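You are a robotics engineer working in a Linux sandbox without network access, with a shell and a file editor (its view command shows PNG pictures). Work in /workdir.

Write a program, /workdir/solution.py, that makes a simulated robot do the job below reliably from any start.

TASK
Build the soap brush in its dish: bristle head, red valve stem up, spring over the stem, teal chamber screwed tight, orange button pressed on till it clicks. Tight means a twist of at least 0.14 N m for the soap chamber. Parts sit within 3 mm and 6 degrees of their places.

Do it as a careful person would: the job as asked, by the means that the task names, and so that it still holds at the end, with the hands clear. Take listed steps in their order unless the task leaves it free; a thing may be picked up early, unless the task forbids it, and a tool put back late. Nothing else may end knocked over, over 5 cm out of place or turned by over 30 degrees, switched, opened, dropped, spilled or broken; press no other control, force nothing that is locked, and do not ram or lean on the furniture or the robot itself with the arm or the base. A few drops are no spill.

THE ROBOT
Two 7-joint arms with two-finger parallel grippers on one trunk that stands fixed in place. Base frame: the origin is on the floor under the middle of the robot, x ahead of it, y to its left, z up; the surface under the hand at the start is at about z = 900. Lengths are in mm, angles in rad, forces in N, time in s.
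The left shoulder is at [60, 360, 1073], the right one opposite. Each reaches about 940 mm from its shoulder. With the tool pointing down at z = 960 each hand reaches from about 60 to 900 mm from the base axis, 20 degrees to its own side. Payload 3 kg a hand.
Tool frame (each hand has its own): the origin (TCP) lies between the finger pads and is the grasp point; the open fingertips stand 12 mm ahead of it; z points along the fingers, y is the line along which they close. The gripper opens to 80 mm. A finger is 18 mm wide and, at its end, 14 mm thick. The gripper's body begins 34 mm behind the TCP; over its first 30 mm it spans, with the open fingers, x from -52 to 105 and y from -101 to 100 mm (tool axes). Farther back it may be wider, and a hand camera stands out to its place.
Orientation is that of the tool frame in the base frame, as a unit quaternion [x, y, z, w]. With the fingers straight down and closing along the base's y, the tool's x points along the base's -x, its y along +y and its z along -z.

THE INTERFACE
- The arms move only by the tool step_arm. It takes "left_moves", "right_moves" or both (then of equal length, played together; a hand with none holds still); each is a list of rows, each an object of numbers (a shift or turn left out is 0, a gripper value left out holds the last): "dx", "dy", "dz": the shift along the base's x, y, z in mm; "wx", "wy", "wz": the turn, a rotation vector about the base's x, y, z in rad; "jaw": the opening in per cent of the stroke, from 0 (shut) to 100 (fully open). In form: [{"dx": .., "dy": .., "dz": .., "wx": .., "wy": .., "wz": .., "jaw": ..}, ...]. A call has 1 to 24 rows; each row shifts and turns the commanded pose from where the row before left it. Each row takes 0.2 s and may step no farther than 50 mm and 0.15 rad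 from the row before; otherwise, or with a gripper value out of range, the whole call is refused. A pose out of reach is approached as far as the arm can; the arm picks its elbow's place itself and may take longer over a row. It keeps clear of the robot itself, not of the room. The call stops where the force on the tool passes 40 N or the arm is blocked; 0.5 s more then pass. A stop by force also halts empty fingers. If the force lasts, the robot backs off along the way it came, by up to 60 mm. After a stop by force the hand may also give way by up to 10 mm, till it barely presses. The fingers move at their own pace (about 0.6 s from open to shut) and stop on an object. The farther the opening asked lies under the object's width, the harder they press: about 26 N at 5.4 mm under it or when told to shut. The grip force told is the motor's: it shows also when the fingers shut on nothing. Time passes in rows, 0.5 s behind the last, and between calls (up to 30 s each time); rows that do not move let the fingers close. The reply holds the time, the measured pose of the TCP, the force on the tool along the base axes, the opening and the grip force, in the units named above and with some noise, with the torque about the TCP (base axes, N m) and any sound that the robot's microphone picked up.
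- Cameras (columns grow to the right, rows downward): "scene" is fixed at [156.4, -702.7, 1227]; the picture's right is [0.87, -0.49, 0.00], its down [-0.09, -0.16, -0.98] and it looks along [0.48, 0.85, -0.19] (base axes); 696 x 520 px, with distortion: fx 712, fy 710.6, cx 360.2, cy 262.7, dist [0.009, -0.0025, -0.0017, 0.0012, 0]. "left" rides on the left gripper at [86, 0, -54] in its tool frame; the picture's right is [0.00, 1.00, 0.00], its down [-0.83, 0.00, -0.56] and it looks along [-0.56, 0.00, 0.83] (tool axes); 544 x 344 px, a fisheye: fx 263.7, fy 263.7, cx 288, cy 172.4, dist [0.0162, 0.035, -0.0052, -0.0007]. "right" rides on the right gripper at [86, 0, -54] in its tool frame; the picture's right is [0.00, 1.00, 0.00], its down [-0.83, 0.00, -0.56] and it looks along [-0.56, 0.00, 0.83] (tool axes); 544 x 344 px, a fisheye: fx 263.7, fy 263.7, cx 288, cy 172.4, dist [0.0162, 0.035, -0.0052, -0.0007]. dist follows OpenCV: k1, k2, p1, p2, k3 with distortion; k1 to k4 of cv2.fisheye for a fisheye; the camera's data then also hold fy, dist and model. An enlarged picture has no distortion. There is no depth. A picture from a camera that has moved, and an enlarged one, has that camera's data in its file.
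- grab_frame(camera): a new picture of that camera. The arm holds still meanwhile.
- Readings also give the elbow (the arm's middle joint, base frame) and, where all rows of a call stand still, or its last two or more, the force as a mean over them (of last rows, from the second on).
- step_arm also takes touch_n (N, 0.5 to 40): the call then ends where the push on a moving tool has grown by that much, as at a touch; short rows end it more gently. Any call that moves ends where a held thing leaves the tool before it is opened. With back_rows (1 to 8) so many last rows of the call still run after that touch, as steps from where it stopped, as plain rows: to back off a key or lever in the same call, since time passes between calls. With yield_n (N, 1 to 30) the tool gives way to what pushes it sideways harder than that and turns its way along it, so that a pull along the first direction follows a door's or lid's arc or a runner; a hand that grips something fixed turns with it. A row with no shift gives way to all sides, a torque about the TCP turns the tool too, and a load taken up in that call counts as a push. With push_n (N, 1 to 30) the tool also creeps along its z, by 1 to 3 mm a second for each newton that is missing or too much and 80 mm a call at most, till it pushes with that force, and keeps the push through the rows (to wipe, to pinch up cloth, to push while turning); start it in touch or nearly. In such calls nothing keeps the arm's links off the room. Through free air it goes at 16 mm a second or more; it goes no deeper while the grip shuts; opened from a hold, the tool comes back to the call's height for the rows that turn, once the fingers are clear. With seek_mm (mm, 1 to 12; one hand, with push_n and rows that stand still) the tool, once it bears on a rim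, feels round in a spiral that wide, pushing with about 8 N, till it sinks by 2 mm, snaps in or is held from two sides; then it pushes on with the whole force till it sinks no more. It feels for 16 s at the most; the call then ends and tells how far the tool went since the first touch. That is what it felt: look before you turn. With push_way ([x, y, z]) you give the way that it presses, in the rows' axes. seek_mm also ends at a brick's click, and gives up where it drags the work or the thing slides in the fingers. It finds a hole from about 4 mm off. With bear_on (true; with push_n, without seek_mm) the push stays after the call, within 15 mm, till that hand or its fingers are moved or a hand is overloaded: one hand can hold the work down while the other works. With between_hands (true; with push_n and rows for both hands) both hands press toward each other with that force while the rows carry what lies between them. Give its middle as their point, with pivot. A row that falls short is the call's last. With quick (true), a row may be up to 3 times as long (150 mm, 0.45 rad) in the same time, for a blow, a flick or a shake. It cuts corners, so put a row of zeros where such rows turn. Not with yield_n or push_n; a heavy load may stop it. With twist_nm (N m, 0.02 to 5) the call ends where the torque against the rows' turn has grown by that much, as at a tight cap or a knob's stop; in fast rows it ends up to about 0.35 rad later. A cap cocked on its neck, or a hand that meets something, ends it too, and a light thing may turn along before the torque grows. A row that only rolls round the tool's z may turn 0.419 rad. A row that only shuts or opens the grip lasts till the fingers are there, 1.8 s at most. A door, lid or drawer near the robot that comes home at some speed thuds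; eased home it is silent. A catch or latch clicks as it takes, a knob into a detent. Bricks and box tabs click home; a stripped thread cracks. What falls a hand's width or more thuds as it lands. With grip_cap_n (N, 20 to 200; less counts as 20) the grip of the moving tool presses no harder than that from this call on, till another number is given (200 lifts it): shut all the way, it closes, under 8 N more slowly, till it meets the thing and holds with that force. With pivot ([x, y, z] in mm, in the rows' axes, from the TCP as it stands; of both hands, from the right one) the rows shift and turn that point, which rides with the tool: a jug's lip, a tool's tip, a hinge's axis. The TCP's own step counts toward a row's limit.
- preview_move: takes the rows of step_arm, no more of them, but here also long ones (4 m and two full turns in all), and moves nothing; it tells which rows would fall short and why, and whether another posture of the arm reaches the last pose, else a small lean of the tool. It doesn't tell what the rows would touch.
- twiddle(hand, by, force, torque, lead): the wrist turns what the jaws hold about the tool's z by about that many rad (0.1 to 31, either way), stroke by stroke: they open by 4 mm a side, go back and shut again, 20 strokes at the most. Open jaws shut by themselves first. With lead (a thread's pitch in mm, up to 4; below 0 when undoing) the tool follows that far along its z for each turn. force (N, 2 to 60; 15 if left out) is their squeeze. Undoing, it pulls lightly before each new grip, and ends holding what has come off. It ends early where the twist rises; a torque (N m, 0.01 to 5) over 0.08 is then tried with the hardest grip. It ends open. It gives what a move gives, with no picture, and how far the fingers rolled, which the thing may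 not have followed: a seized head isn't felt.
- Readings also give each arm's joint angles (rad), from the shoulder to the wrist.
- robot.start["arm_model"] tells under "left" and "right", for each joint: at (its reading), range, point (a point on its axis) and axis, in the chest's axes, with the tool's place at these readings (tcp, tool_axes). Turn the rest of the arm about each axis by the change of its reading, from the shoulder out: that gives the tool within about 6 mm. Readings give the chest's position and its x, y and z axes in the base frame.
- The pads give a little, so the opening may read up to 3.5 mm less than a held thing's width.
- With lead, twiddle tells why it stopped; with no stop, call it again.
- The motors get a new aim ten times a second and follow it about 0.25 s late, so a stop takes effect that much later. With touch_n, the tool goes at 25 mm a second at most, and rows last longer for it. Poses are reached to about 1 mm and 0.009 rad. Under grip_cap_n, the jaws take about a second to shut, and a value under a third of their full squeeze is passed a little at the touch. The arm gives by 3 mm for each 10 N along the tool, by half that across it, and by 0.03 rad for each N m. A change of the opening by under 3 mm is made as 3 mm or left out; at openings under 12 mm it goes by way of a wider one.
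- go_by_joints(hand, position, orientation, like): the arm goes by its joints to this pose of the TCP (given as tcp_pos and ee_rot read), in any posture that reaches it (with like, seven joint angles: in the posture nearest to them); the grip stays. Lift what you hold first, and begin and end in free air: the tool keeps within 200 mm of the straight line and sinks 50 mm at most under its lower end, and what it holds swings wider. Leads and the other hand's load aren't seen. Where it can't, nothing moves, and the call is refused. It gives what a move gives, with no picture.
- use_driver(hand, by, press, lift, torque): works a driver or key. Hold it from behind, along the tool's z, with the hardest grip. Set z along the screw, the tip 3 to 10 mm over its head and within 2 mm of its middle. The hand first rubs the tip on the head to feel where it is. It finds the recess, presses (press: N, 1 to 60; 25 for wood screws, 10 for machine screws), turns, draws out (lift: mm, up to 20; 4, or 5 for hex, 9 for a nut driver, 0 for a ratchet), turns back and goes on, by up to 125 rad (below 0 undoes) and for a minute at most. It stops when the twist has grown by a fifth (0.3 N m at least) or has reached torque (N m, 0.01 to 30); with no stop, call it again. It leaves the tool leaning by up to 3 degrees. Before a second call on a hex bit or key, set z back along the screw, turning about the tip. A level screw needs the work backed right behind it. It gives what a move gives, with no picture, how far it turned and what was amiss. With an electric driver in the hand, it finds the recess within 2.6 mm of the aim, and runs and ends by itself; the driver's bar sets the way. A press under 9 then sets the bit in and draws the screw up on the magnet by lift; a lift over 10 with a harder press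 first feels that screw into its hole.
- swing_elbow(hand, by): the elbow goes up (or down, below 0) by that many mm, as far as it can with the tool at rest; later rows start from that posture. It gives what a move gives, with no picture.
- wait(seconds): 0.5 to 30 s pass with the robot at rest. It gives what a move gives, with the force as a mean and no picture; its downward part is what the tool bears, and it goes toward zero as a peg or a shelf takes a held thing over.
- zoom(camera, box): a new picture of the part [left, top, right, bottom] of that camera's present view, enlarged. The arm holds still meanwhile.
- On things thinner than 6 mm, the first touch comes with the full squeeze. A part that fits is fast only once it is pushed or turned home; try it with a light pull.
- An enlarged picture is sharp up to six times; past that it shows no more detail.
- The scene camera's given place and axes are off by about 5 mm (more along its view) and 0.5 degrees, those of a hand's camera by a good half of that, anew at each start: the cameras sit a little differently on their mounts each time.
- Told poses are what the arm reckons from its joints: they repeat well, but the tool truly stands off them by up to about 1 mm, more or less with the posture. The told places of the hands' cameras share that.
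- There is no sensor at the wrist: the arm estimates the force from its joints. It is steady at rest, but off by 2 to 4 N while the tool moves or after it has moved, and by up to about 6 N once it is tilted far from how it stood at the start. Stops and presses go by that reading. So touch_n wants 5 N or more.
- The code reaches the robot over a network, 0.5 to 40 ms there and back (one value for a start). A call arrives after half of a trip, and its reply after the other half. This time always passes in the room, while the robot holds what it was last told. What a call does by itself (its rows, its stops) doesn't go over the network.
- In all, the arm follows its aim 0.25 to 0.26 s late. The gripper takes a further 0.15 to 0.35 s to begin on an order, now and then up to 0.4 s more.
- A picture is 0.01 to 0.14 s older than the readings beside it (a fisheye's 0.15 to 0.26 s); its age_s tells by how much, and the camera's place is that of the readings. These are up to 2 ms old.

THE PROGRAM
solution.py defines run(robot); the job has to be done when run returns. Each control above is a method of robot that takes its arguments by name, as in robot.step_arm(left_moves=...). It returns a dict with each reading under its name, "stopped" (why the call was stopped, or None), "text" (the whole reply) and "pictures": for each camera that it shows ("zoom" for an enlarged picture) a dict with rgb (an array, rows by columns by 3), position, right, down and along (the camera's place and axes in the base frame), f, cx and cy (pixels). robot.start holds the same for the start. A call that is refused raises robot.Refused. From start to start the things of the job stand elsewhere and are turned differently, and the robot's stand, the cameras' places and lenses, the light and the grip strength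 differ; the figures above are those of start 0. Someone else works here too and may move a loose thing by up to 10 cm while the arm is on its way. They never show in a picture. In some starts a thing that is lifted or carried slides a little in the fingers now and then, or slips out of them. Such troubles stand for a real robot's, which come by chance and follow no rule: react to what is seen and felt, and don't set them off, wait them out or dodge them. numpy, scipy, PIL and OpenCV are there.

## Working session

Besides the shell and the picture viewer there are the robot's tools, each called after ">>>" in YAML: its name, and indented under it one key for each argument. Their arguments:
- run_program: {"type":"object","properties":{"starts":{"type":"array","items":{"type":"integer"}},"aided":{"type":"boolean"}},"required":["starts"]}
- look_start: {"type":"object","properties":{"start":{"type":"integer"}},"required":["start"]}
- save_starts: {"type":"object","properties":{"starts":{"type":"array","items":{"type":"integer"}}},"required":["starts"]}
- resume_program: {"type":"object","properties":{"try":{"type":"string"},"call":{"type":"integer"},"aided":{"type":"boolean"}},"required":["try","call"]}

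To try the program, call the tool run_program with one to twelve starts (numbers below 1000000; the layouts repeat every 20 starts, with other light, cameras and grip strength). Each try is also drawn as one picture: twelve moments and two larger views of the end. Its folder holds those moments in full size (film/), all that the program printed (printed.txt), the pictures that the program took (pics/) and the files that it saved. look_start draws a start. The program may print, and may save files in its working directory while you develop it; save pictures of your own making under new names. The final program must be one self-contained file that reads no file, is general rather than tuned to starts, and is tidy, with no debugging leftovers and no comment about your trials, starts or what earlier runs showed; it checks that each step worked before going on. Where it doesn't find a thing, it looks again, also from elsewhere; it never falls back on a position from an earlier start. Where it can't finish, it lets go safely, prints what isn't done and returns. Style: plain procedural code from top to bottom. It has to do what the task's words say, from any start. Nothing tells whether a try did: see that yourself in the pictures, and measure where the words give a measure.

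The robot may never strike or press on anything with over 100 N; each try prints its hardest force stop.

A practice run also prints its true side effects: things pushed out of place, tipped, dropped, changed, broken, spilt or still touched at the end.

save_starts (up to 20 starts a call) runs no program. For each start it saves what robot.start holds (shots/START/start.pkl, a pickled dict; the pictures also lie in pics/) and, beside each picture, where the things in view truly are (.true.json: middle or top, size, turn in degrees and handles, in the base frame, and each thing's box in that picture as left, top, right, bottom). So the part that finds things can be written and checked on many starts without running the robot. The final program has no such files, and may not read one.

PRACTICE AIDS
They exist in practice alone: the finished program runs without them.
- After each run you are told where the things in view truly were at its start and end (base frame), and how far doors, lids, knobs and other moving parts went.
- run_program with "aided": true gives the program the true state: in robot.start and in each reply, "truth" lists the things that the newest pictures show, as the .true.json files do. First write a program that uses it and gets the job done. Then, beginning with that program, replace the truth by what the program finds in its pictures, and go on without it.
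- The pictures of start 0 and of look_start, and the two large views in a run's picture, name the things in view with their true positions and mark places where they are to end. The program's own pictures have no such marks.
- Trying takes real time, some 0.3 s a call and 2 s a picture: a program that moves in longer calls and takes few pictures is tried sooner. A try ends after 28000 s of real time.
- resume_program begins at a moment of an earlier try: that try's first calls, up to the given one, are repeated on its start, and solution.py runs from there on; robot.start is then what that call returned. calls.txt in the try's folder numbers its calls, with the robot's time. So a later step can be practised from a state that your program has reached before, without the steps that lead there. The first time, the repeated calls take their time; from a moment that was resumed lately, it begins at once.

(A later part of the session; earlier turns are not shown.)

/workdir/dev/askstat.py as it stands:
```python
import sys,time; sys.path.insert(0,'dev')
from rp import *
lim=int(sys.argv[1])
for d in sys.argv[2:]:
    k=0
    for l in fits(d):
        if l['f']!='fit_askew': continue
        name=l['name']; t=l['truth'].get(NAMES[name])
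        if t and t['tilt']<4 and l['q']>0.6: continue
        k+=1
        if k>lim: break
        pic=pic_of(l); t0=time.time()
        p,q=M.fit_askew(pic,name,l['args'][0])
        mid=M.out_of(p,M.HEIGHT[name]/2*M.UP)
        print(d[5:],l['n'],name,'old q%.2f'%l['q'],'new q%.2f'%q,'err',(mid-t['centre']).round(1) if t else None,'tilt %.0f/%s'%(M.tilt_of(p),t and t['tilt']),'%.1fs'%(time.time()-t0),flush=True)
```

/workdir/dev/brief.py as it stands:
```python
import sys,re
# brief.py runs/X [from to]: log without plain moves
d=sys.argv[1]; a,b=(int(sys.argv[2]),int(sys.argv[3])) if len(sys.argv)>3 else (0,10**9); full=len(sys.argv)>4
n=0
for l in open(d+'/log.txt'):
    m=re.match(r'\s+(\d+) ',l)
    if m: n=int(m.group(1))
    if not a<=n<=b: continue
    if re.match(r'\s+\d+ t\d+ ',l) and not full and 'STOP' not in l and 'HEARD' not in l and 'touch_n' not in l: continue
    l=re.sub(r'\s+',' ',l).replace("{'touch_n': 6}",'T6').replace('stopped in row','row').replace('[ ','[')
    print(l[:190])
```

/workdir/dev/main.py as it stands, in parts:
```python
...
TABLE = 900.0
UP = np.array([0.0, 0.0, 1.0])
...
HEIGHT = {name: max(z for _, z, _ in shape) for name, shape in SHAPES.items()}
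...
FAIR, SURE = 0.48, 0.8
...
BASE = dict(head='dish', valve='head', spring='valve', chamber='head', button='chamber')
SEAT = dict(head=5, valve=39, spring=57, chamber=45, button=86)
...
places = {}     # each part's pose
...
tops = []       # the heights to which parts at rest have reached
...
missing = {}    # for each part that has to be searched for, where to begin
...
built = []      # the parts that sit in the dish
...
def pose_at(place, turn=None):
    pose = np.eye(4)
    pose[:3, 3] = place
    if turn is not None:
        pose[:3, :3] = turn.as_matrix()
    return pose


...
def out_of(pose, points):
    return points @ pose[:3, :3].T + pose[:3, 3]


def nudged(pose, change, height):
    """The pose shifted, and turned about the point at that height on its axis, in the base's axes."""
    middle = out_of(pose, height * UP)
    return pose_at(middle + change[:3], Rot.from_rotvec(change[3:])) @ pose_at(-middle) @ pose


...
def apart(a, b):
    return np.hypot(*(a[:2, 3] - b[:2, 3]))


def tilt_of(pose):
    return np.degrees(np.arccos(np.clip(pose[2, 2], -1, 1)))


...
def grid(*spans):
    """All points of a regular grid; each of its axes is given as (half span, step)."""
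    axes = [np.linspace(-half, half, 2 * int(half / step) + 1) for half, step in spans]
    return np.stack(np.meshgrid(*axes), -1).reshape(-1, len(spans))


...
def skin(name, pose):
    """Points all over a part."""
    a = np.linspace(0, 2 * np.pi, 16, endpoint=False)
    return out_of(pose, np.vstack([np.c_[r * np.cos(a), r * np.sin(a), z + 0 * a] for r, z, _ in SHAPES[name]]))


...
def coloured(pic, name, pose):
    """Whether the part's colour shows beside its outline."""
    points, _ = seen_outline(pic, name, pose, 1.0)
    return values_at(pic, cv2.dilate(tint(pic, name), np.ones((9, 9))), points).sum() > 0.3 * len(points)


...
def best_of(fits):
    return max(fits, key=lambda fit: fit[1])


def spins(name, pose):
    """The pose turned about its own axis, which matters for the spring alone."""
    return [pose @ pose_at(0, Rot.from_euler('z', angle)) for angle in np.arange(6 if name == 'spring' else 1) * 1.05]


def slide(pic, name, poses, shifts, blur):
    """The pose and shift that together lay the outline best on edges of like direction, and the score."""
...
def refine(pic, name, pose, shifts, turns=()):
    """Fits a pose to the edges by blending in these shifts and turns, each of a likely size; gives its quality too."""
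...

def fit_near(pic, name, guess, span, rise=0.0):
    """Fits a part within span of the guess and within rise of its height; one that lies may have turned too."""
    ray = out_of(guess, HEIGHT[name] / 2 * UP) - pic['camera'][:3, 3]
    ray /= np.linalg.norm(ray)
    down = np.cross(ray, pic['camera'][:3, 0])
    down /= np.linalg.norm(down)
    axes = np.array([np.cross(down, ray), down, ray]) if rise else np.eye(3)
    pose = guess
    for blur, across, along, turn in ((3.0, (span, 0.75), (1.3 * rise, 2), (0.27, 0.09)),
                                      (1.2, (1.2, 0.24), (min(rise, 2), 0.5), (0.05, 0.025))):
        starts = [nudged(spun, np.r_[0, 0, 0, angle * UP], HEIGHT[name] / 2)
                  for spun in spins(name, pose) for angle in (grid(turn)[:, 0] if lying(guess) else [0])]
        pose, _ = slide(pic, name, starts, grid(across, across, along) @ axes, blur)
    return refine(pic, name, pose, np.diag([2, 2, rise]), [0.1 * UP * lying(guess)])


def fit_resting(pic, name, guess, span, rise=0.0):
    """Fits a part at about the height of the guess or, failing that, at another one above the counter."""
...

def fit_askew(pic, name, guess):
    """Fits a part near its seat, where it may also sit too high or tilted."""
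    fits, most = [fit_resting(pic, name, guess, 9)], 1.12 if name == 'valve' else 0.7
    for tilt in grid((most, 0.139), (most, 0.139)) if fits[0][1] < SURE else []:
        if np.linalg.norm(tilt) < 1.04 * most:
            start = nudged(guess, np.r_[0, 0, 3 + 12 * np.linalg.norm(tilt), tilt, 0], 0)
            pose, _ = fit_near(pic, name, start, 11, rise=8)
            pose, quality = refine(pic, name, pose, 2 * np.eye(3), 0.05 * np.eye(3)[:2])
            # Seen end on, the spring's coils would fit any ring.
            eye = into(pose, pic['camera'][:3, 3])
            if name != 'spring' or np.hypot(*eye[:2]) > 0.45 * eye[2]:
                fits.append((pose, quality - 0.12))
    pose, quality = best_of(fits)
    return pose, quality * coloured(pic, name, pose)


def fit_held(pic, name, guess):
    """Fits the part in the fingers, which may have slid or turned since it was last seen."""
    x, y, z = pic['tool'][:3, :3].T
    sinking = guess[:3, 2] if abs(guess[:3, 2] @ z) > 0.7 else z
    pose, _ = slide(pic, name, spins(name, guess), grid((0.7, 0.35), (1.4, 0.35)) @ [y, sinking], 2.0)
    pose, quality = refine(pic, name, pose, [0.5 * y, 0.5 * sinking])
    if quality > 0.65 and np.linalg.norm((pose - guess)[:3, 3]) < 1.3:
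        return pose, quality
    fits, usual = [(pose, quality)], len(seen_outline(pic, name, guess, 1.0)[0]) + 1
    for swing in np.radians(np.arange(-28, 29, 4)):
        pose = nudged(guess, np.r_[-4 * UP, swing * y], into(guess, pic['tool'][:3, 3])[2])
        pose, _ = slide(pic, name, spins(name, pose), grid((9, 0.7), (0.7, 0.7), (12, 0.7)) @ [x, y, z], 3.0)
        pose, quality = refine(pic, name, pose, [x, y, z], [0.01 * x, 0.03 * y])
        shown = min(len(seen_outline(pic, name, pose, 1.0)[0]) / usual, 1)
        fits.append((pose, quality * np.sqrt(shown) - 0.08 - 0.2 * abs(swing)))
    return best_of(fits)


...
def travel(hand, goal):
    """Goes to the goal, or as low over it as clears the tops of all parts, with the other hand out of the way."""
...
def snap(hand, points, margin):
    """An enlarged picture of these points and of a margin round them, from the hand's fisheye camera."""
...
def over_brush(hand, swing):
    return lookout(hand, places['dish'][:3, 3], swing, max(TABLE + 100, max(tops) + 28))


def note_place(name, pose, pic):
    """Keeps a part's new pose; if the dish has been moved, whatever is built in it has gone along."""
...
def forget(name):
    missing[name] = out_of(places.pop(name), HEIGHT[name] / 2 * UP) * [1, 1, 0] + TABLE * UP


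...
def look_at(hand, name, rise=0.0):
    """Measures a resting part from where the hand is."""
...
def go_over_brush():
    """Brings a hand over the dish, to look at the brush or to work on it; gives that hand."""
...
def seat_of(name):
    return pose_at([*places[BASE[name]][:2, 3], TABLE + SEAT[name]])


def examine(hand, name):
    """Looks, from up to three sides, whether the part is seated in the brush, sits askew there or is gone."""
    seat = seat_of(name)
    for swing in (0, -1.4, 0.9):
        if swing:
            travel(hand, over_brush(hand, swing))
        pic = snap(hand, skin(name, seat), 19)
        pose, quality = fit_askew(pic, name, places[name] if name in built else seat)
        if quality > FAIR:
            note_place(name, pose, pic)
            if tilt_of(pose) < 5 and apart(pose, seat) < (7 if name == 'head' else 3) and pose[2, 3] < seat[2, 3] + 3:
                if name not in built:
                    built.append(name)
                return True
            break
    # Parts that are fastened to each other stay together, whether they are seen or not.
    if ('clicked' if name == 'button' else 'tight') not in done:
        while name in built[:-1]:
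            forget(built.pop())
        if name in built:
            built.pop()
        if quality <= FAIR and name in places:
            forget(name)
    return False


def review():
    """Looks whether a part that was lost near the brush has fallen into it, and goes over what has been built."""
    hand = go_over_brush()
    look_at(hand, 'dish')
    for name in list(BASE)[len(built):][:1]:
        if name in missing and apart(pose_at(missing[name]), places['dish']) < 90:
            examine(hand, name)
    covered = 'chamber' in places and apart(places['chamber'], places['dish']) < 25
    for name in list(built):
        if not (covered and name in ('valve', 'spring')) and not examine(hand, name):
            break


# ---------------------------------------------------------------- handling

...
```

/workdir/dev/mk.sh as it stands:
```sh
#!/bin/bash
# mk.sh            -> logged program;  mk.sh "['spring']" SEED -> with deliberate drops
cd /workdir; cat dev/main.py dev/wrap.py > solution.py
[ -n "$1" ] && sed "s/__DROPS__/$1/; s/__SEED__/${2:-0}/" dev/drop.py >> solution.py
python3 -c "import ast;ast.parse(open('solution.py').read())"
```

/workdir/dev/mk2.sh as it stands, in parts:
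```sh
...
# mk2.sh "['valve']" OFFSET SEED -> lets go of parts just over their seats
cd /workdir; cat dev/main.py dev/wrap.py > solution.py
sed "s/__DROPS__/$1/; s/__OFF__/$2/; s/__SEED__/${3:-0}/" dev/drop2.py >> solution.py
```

```bash
cd /workdir && python3 dev/brief.py runs/045_start9 14 42 full | cut -c1-200; echo; python3 dev/brief.py runs/045_start9 112 130 full | cut -c1-200; echo; python3 dev/brief.py runs/045_start14 43 80 full | cut -c1-200
```

```text
 14 t23 l n12 [601.3 72.6 1000.2] yaw-142 lean0.1 o80.0 F[-0.3 -1.4 -0.1] Tz-0.04 
 15 fit_resting dish q0.99 [598.6 70.4 902.3 t0.0] true [598 73 900-916 t0] 0.5s 
 16 t28 l n18 [595.1 185.2 977.2] yaw-18 lean0.1 o80.0 F[-0.4 -1.2 0. ] Tz0.02 
 17 t29 l n1 [594.5 186.1 977.1] yaw-18 lean0.1 o74.0 F[-0.1 -1.9 -0.4] Tz0.06 
 18 fit_resting head q1.15 [592.7 185.2 900.0 t0.0] true [593 185 900-946 t0] 0.1s 
 19 t30 l n3 [592.8 185.1 977.5] yaw-18 lean0.1 o74.0 F[-1.2 -0.8 -0.3] Tz-0.05 
 20 t32 l n9 T6 [593. 185.3 933.6] yaw-18 lean0.1 o74.0 F[-1.3 0. 1.5] Tz0.14 
 21 t34 l n1 [592.9 185.2 933.6] yaw-18 lean0.1 o52.4 F[-1.3 0.1 1.4] Tz0.15 
>> put head 
 22 t36 l n5 [592.3 185.1 999.2] yaw-18 lean0.2 o52.4 F[-2.2 -0.1 -2.3] Tz0.03 
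 23 t38 l n6 [610.2 66.9 999.9] yaw-28 lean0.3 o52.4 F[1. -1.1 -1.8] Tz-0.11 
 24 fit_held head q1.08 [610.0 66.9 966.2 t0.2] true [610 66 966-1012 t0] held [0.2 -0.1 33.7] guess [0.2 0. 33.6] 0.1s 
 24 fit_near dish q0.02 [590.5 85.9 900.0 t0.0] true [617 13 900-916 t0] 0.1s 
Trouble: the dish is not where it was seen. 
>> free_hands 
 25 t40 l n6 [592.8 185.3 999.5] yaw-18 lean0.4 o52.4 F[0. -2.6 -2. ] Tz0.05 
 26 t44 l n17 T6 [592.7 185.7 933.8] yaw-18 lean0.3 o52.4 F[1.1 0.2 2.2] Tz0.1 STOP row 17 (left 
 27 t45 l n1 [592.7 185.7 933.8] yaw-18 lean0.3 o74.4 F[1.3 0.2 2.1] Tz0.1 
 28 t46 l n4 [592.3 185.2 974.7] yaw-18 lean0.3 o74.4 F[0.5 0.5 -1.1] Tz-0.02 
 29 t47 l n3 [592.5 185.1 977.4] yaw-18 lean0.3 o74.4 F[1.2 -0.9 1. ] Tz-0.07 
>> review 
 30 t49 l n6 [598.5 73.1 999.6] yaw-28 lean0.1 o74.4 F[-0.6 -0.6 0.6] Tz-0.09 
 31 fit_resting dish q0.02 [586.2 88.7 900.0 t0.0] true [617 13 900-916 t0] 0.1s 
Trouble: the dish is not where it was seen. 
>> free_hands 
>> search 
 32 t50 l n1 [598.4 73.1 999.5] yaw-28 lean0.1 o80.0 F[-1. 0.5 -0.3] Tz-0.09 
 33 t53 l n9 [493.9 173.4 1140.2] yaw-23 lean0.3 o80.0 F[0.1 2.5 -1.1] Tz-0.11 
 34 spot head q0.89 [593.2 186.3 900.0 t0.0] true [593 185 900-946 t0] 3.5s 
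 37 spot dish q0.82 [619.1 13.9 900.0 t0.0] true [617 13 900-916 t0] 1.0s 
>> pick head 
 38 t63 l n9 [593.8 186.2 978.1] yaw-18 lean0.1 o80.0 F[-2.7 0.9 -0.9] Tz-0.04 
 39 t64 l n1 [593.7 186.3 978.1] yaw-18 lean0.1 o74.0 F[-2.6 0.8 -0.9] Tz-0.02 
 40 fit_resting head q1.15 [592.6 185.8 900.0 t0.0] true [593 185 900-946 t0] 0.1s 
 41 t65 l n3 [592.9 185.8 978.2] yaw-18 lean0.1 o74.0 F[-1. 0.4 -1.3] Tz-0.05 
 42 t67 l n9 T6 [592.5 186.3 933.9] yaw-18 lean0.1 o74.0 F[-0.5 -1.7 0.7] Tz0.19 

 113 t162 l n17 T6 [619.6 11.3 1048.5] yaw-32 lean0.2 o0.0 F[-1.1 -1.7 -0.7] Tz-0.01 STOP DROP 
Trouble: the chamber slipped out of the fingers. 
>> free_hands 
 114 t163 l n1 [619.6 11.3 1048.5] yaw-32 lean0.2 o14.0 F[-1.2 -1.7 -0.8] Tz0.01 
>> review 
 115 t164 l n4 [618.8 14. 1013.4] yaw-32 lean0.3 o14.0 F[-1.6 -0.6 7.2] Tz0.1 
 116 fit_resting dish q1.06 [617.8 13.5 900.0 t0.0] true [617 13 900-916 t0] 0.1s 
 117 fit_askew chamber q1.04 [618.6 8.8 946.8 t8.0] true [618 8 942-1004 t8] 18.9s 
 118 fit_askew head q1.04 [621.0 10.9 905.0 t0.0] true [618 10 905-951 t0] 0.1s 
>> pick chamber 
 119 t185 l n3 [617.6 13.1 1026.6] yaw-32 lean0.1 o14.0 F[-0.7 -0.7 -0.7] Tz-0.16 
 120 t186 l n3 [618.5 8. 1027. ] yaw-32 lean5.8 o14.0 F[-1.8 -1. -1. ] Tz-0.04 
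 121 t188 l n1 [618.4 8.2 1027. ] yaw-32 lean5.8 o72.0 F[-1.9 -1.1 -0.9] Tz-0.04 
 122 fit_resting chamber q0.44 [617.4 12.9 946.8 t8.0] true [618 10 945-997 t0] 0.2s 
Trouble: the chamber is not where it was seen. 
>> free_hands 
>> review 
 123 fit_resting dish q1.00 [618.4 11.2 900.0 t0.0] true [618 11 900-916 t0] 0.1s 
 124 fit_askew chamber q1.16 [618.8 10.8 945.0 t0.0] true [618 10 945-997 t0] 0.1s 
 125 fit_askew head q1.26 [619.1 10.8 905.0 t0.0] true [618 10 905-951 t0] 0.1s 
 126 fit_askew chamber q1.15 [618.8 10.8 945.0 t0.0] true [618 10 945-997 t0] 0.1s 
>> screw 
 127 fit_resting chamber q1.15 [618.9 10.8 944.9 t0.0] true [618 10 945-997 t0] 0.2s 
 128 t192 l n13 [617.9 10.4 1028.7] yaw55 lean0.3 o72.0 F[-0.1 -0.9 0.1] Tz0.01 
 129 t195 l n11 T6 [618.7 10.4 972.9] yaw55 lean0.2 o72.0 F[-0.9 0.8 0.9] Tz-0.05 
 130 t197 l n1 [618.8 10.5 972.9] yaw55 lean0.2 o51.6 F[-0.9 0.8 0.8] Tz-0.05 

 43 t65 l n9 T6 [560.1 -166.4 1044.3] yaw-47 lean0.1 o0.0 F[0.7 0.5 0.7] Tz0.01 STOP DROP 
Trouble: the valve slipped out of the fingers. 
>> free_hands 
 44 t67 l n1 [560.1 -166.3 1044.3] yaw-47 lean0.1 o13.9 F[0.8 0.5 0.8] Tz0.01 
>> review 
 45 t68 l n4 [559.2 -164.3 1000.4] yaw-47 lean0.1 o13.9 F[-0.7 0.2 2.6] Tz0.05 
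 46 fit_resting dish q1.19 [559.9 -164.1 900.0 t0.0] true [560 -165 900-916 t0] 0.1s 
 47 fit_askew valve q0.50 [555.1 -161.8 944.1 t32.8] true [554 -162 941-989 t25] 45.7s 
 48 fit_askew head q1.05 [559.7 -165.0 905.0 t0.0] true [560 -166 905-951 t0] 0.1s 
>> pick valve 
 49 t100 l n3 [559.3 -164.7 1011.4] yaw-47 lean0.1 o13.9 F[0.7 -0.3 0.8] Tz-0.19 
 50 t102 l n6 [550.6 -157.3 1010.7] yaw-45 lean30.2 o13.9 F[-0.4 -1.1 0.5] Tz0.01 
 51 t103 l n1 [550.6 -157.4 1010.6] yaw-45 lean30.2 o28.1 F[-0.5 -1.1 0.6] Tz0.03 
 52 fit_resting valve q0.33 [556.6 -164.1 944.1 t32.8] true [554 -162 941-989 t25] 0.1s 
Trouble: the valve is not where it was seen. 
>> free_hands 
>> review 
 53 t105 l n6 [559.7 -163.6 1012.3] yaw-46 lean0.4 o28.1 F[0.9 1.5 0.9] Tz0.07 
 54 fit_resting dish q1.18 [560.0 -164.3 900.0 t0.0] true [560 -165 900-916 t0] 0.1s 
 55 fit_askew valve q0.61 [554.8 -161.5 944.7 t35.3] true [554 -162 941-989 t25] 39.5s 
 56 fit_askew head q1.05 [559.7 -165.3 905.0 t0.0] true [560 -166 905-951 t0] 0.1s 
>> pick valve 
 57 t139 l n6 [549.1 -156.2 1011.4] yaw-44 lean30.0 o28.1 F[0.2 1.7 -0.9] Tz-0.14 
 58 fit_resting valve q0.34 [556.5 -163.8 944.7 t35.3] true [554 -162 941-989 t25] 0.1s 
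Trouble: the valve is not where it was seen. 
>> free_hands 
>> review 
 59 t140 l n6 [559.8 -164.3 1011.1] yaw-46 lean0.1 o28.1 F[0. -0.5 0. ] Tz0.08 
 60 fit_resting dish q1.11 [559.9 -164.3 900.0 t0.0] true [560 -165 900-916 t0] 0.1s 
 61 fit_askew valve q0.59 [554.7 -161.5 944.5 t35.1] true [554 -162 941-989 t25] 40.5s 
 62 fit_askew head q0.98 [559.4 -165.2 905.0 t0.0] true [560 -166 905-951 t0] 0.1s 
>> pick valve 
 63 t174 l n6 [549. -156.6 1011.4] yaw-44 lean29.9 o28.1 F[-1.8 -0.4 -0.6] Tz-0.03 
 64 fit_resting valve q0.33 [556.6 -164.0 944.5 t35.1] true [554 -162 941-989 t25] 0.1s 
Trouble: the valve is not where it was seen. 
>> free_hands 
>> review 
 65 t176 l n6 [560.3 -163.9 1011.3] yaw-46 lean0.1 o28.1 F[-1.9 -0.3 0.8] Tz0.03 
 66 fit_resting dish q1.15 [560.0 -164.3 900.0 t0.0] true [560 -165 900-916 t0] 0.1s 
 67 fit_askew valve q0.62 [554.7 -161.6 944.6 t35.5] true [554 -162 941-989 t25] 36.5s 
 68 fit_askew head q1.01 [559.5 -165.3 905.0 t0.0] true [560 -166 905-951 t0] 0.2s 
>> pick valve 
 69 t210 l n6 [549.4 -155.9 1011.1] yaw-44 lean29.9 o28.1 F[0.3 -0.5 1.1] Tz0.0 
 70 fit_resting valve q0.36 [556.8 -164.4 944.6 t35.5] true [554 -162 941-989 t25] 0.1s 
Trouble: the valve is not where it was seen. 
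>> free_hands 
>> review 
 71 t212 l n6 [559.4 -164.8 1011.6] yaw-46 lean0.3 o28.1 F[0.9 0.2 0.2] Tz0.01 
 72 fit_resting dish q1.09 [559.8 -164.2 900.0 t0.0] true [560 -165 900-916 t0] 0.1s 
 73 fit_askew valve q0.43 [554.4 -160.7 940.7 t18.2] true [554 -162 941-989 t25] 43.4s 
 74 t245 l n13 [559.6 -164.9 1010.2] yaw-127 lean0.3 o28.1 F[-2.3 -0.4 0.8] Tz0.02 
 75 fit_askew valve q1.12 [553.9 -161.6 944.4 t24.6] true [554 -162 941-989 t25] 36.9s 
 76 fit_askew head q0.92 [560.0 -165.3 905.0 t0.0] true [560 -166 905-951 t0] 0.2s 
>> pick valve 
 77 t278 l n3 [559.5 -164.5 1014.1] yaw-126 lean0.3 o28.1 F[-0.7 -0.4 1. ] Tz0.05 
 78 t281 l n14 [550. -158.5 1014.3] yaw-36 lean22.1 o28.1 F[-0.2 -0.9 0.8] Tz-0.08 
 79 fit_resting valve q0.86 [553.8 -161.5 944.4 t24.6] true [554 -162 941-989 t25] 0.1s 
 80 t282 l n3 [550. -158.5 1014.2] yaw-36 lean22.1 o28.1 F[-0.2 -0.8 0.7] Tz-0.1 
```

```bash
cd /workdir && python3 - <<'E'
s=open('dev/main.py').read()
def rep(a,b,n=1):
    global s
    assert s.count(a)==n,(s.count(a),a)
    s=s.replace(a,b)
rep('''def fit_near(pic, name, guess, span, rise=0.0):
    """Fits a part within span of the guess and within rise of its height; one that lies may have turned too."""
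    ray = out_of(guess, HEIGHT[name] / 2 * UP) - pic['camera'][:3, 3]
    ray /= np.linalg.norm(ray)
    down = np.cross(ray, pic['camera'][:3, 0])
    down /= np.linalg.norm(down)
    axes = np.array([np.cross(down, ray), down, ray]) if rise else np.eye(3)
    pose = guess
''','''def sight_axes(pic, name, pose):
    """Two directions across the line of sight to a part, and the one along it."""
    ray = out_of(pose, HEIGHT[name] / 2 * UP) - pic['camera'][:3, 3]
    ray /= np.linalg.norm(ray)
    down = np.cross(ray, pic['camera'][:3, 0])
    down /= np.linalg.norm(down)
    return np.array([np.cross(down, ray), down, ray])


def fit_near(pic, name, guess, span, rise=0.0):
    """Fits a part within span of the guess and within rise of its height; one that lies may have turned too."""
    pose, axes = guess, sight_axes(pic, name, guess) if rise else np.eye(3)
''')
a=s.index('def fit_askew(pic, name, guess):'); b=s.index('def fit_held(')
s=s[:a]+'''def fit_askew(pic, name, guess):
    """Fits a part near its seat, where it may also sit too high or tilted."""
    fits, rough = [fit_resting(pic, name, guess, 9)], []
    most, axes = 1.12 if name == 'valve' else 0.7, sight_axes(pic, name, guess)
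    for tilt in grid((most, 0.139), (most, 0.139)) if fits[0][1] < SURE else []:
        start = nudged(guess, np.r_[0, 0, 3 + 12 * np.linalg.norm(tilt), tilt, 0], 0)
        # Seen end on, the spring's coils would fit any ring.
        if np.linalg.norm(tilt) < 1.04 * most and (name != 'spring' or -start[:3, 2] @ axes[2] < 0.88):
            rough.append(slide(pic, name, spins(name, start), grid((11, 1), (11, 1), (10, 2.5)) @ axes, 4.0))
    for start, _ in sorted(rough, key=lambda fit: -fit[1])[:12]:
        pose, _ = fit_near(pic, name, start, 2, rise=5)
        pose, quality = refine(pic, name, pose, 2 * np.eye(3), 0.05 * np.eye(3)[:2])
        fits.append((pose, quality - 0.12))
    pose, quality = best_of(fits)
    return pose, quality * coloured(pic, name, pose)


'''+s[b:]
a=s.index('def examine(hand, name):'); b=s.index('# ---------------------------------------------------------------- handling')
s=s[:a]+'''def examine(hand, name):
    """Looks, from up to three sides, whether the part is seated in the brush, sits askew there or is gone."""
    seat, fits = seat_of(name), []
    for swing in (0, -1.4, 0.9):
        if swing:
            travel(hand, over_brush(hand, swing))
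        pic = snap(hand, skin(name, seat), 19)
        fits.append((*fit_askew(pic, name, places[name] if name in built else seat), pic))
        if fits[-1][1] > SURE:
            break
    pose, quality, pic = best_of(fits)
    if quality > FAIR:
        note_place(name, pose, pic)
        if tilt_of(pose) < 5 and apart(pose, seat) < (7 if name == 'head' else 3) and pose[2, 3] < seat[2, 3] + 3:
            if name not in built:
                built.append(name)
            return True
    # Parts that are fastened to each other stay together, whether they are seen or not.
    if ('clicked' if name == 'button' else 'tight') not in done:
        while name in built[:-1]:
            forget(built.pop())
        if name in built:
            built.pop()
        if quality <= FAIR and name in places:
            forget(name)
    return False


def review():
    """Looks whether a part that was lost near the brush has fallen into it, and goes over what has been built."""
    lost = [name for name in list(BASE)[len(built):][:1]
            if name in missing and apart(pose_at(missing[name]), places['dish']) < 90]
    tops.extend(TABLE + SEAT[name] + HEIGHT[name] + 8 for name in lost)
    hand = go_over_brush()
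    look_at(hand, 'dish')
    for name in lost:
        examine(hand, name)
    covered = 'chamber' in places and apart(places['chamber'], places['dish']) < 25
    for name in list(built):
        if not (covered and name in ('valve', 'spring')) and not examine(hand, name):
            break


'''+s[b:]
open('dev/main.py','w').write(s)
E
(OMP_NUM_THREADS=1 timeout 570 python3 dev/askstat.py 5 runs/043_* runs/044_start9 runs/042_start60 runs/042_start70 runs/037_start44 runs/042_start65 > /tmp/ask1.txt 2>&1 &  OMP_NUM_THREADS=1 timeout 570 python3 dev/askstat.py 6 runs/044_start71 runs/044_start62 runs/044_start5 runs/045_* runs/031_start38 > /tmp/ask2.txt 2>&1; wait); cat /tmp/ask1.txt /tmp/ask2.txt
```

```text
043_start16 53 valve old q1.17 new q1.17 err [-0.3  0.1 -0.6] tilt 25/25 2.7s
043_start16 115 chamber old q0.19 new q0.92 err [-0.2 -0.1 -0.3] tilt 20/20 2.6s
043_start16 117 chamber old q0.13 new q1.07 err [-0.4  0.1 -0.7] tilt 22/22 2.6s
043_start16 119 chamber old q0.81 new q0.94 err [ 0.1 -0.  -0.4] tilt 19/19 2.7s
043_start3 93 spring old q0.41 new q0.92 err [ 2.2  2.9 -5. ] tilt 33/31 10.7s
043_start3 187 button old q0.82 new q1.12 err [-0.1 -0.3  0.2] tilt 5/5 0.9s
043_start3 190 button old q0.95 new q0.95 err [-0.6 -0.9 -0.8] tilt 4/5 0.1s
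043_start62 41 head old q0.09 new q0.21 err [-123.5  115.9   17.7] tilt 16/180 3.2s
043_start62 43 head old q0.06 new q0.20 err [-101.6  134.9   18.2] tilt 17/180 3.2s
043_start62 45 head old q0.10 new q0.16 err [-110.4   97.9    7.8] tilt 30/180 3.5s
043_start62 65 head old q0.06 new q0.22 err [-32.6 140.3  12.8] tilt 16/92 3.4s
043_start62 67 head old q0.06 new q0.19 err [-11.  159.8  13.4] tilt 17/92 3.2s
043_start71 68 valve old q0.19 new q0.85 err [ 0.8 -0.6 -0.3] tilt 34/35 3.0s
043_start71 70 valve old q0.23 new q0.96 err [ 0.  -0.4 -0. ] tilt 35/35 3.1s
043_start71 72 valve old q0.18 new q0.78 err [ 1.3  0.  -0.7] tilt 34/35 2.9s
043_start71 150 valve old q0.24 new q0.84 err [ 0.9 -0.7 -0.3] tilt 34/35 3.1s
043_start71 152 valve old q0.23 new q0.92 err [ 0.2 -0.2  0.4] tilt 35/35 3.5s
044_start9 54 valve old q0.39 new q0.96 err [ 0.2  0.1 -0.5] tilt 49/49 3.9s
044_start9 56 valve old q0.28 new q1.05 err [-0.4 -0.1 -0.3] tilt 49/49 3.5s
044_start9 58 valve old q0.27 new q1.15 err [-0.1  0.5 -0.3] tilt 49/49 3.3s
044_start9 131 valve old q0.27 new q1.13 err [ 0.1  0.4 -0.6] tilt 49/49 3.6s
044_start9 133 valve old q0.26 new q1.01 err [-0.5  0.2 -0.3] tilt 49/49 3.5s
042_start60 57 spring old q0.00 new q0.18 err [ 14.2 150.4  43.7] tilt 11/0 10.8s
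042_start70 68 spring old q0.00 new q0.17 err [-187.1   42.9   57.9] tilt 11/0 10.2s
037_start44 62 spring old q0.00 new q0.00 err [-163.2  -44.5   64.3] tilt 34/0 10.0s
042_start65 62 spring old q0.00 new q0.00 err [-77.6  30.   57. ] tilt 0/0 10.3s
042_start65 93 chamber old q0.12 new q0.12 err [ 5.   4.2 52.1] tilt 0/0 2.1s
042_start65 158 chamber old q0.08 new q0.08 err [-4.3 -2.1 60.3] tilt 0/0 2.7s
044_start71 166 button old q0.98 new q0.98 err [-0.  -0.4 -0.2] tilt 12/12 1.0s
044_start62 58 valve old q1.18 new q1.18 err [ 0.2 -0.1  0. ] tilt 21/21 2.8s
044_start62 96 spring old q1.00 new q1.06 err [ 0.6  0.5 -0.8] tilt 38/38 11.2s
044_start62 133 chamber old q1.22 new q1.22 err [-0.   0.1  0.1] tilt 18/19 2.6s
044_start62 224 button old q1.13 new q1.12 err [-0.3  0.4  0.1] tilt 13/13 1.2s
044_start5 76 spring old q0.17 new q0.00 err [-69.2  27.6  62. ] tilt 0/90 9.8s
044_start5 78 spring old q0.00 new q0.00 err [-57.1  28.5  62. ] tilt 0/90 10.3s
044_start5 80 spring old q0.18 new q0.18 err [-70.6  17.1  62. ] tilt 0/90 10.0s
044_start5 120 spring old q0.97 new q0.97 err [ 0.6 -0.5  0. ] tilt 0/180 0.1s
045_start10 74 spring old q0.66 new q0.66 err [-0.5  0.1 -1. ] tilt 42/44 10.9s
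045_start10 124 chamber old q0.82 new q0.82 err [ 0.4  0.2 -0.3] tilt 18/18 2.7s
045_start12 58 valve old q0.97 new q0.97 err [-0.  -1.1 -0.2] tilt 38/38 3.1s
045_start12 93 spring old q0.00 new q0.00 err [-82.9  39.3  57. ] tilt 0/180 10.4s
045_start12 95 spring old q0.00 new q0.00 err [-66.6  38.3  57. ] tilt 0/180 10.2s
045_start12 97 spring old q0.00 new q0.25 err [-72.6  25.5  37.4] tilt 9/180 10.0s
045_start12 116 spring old q0.94 new q0.94 err [-0.2 -0.8  0. ] tilt 0/180 0.1s
045_start12 124 spring old q0.88 new q0.88 err [-0.7 -0.   0. ] tilt 0/180 0.1s
045_start14 47 valve old q0.50 new q0.80 err [ 0.4  0.6 -0.8] tilt 24/25 2.8s
045_start14 55 valve old q0.61 new q0.61 err [0.1 0.9 0.1] tilt 22/25 3.2s
045_start14 61 valve old q0.59 new q0.72 err [ 0.   0.8 -0.4] tilt 23/25 3.2s
045_start14 67 valve old q0.62 new q0.45 err [ 0.3  1.4 -3. ] tilt 18/25 3.2s
045_start14 73 valve old q0.43 new q0.43 err [ 0.4  1.4 -3.4] tilt 18/25 3.4s
045_start14 75 valve old q1.12 new q1.12 err [-0.2  0.4 -0.7] tilt 25/25 3.1s
045_start9 117 chamber old q1.04 new q1.04 err [ 0.6  0.8 -0.5] tilt 8/8 2.8s
031_start38 38 head old q0.11 new q0.21 err [-145.8  -22.4   18.7] tilt 15/0 3.0s
031_start38 79 spring old q0.00 new q0.00 err [-136.   140.5   57.3] tilt 36/0 11.1s
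031_start38 92 spring old q0.00 new q0.00 err [-136.1  139.1   58.5] tilt 37/0 9.7s
031_start38 103 spring old q0.00 new q0.00 err [-136.   139.3   58.5] tilt 37/0 9.5s
```

```bash
cd /workdir && cp dev/main.py dev/main_v6.py && dev/mk.sh && awk 'length>120' dev/main.py
```

```text
(no output)
```

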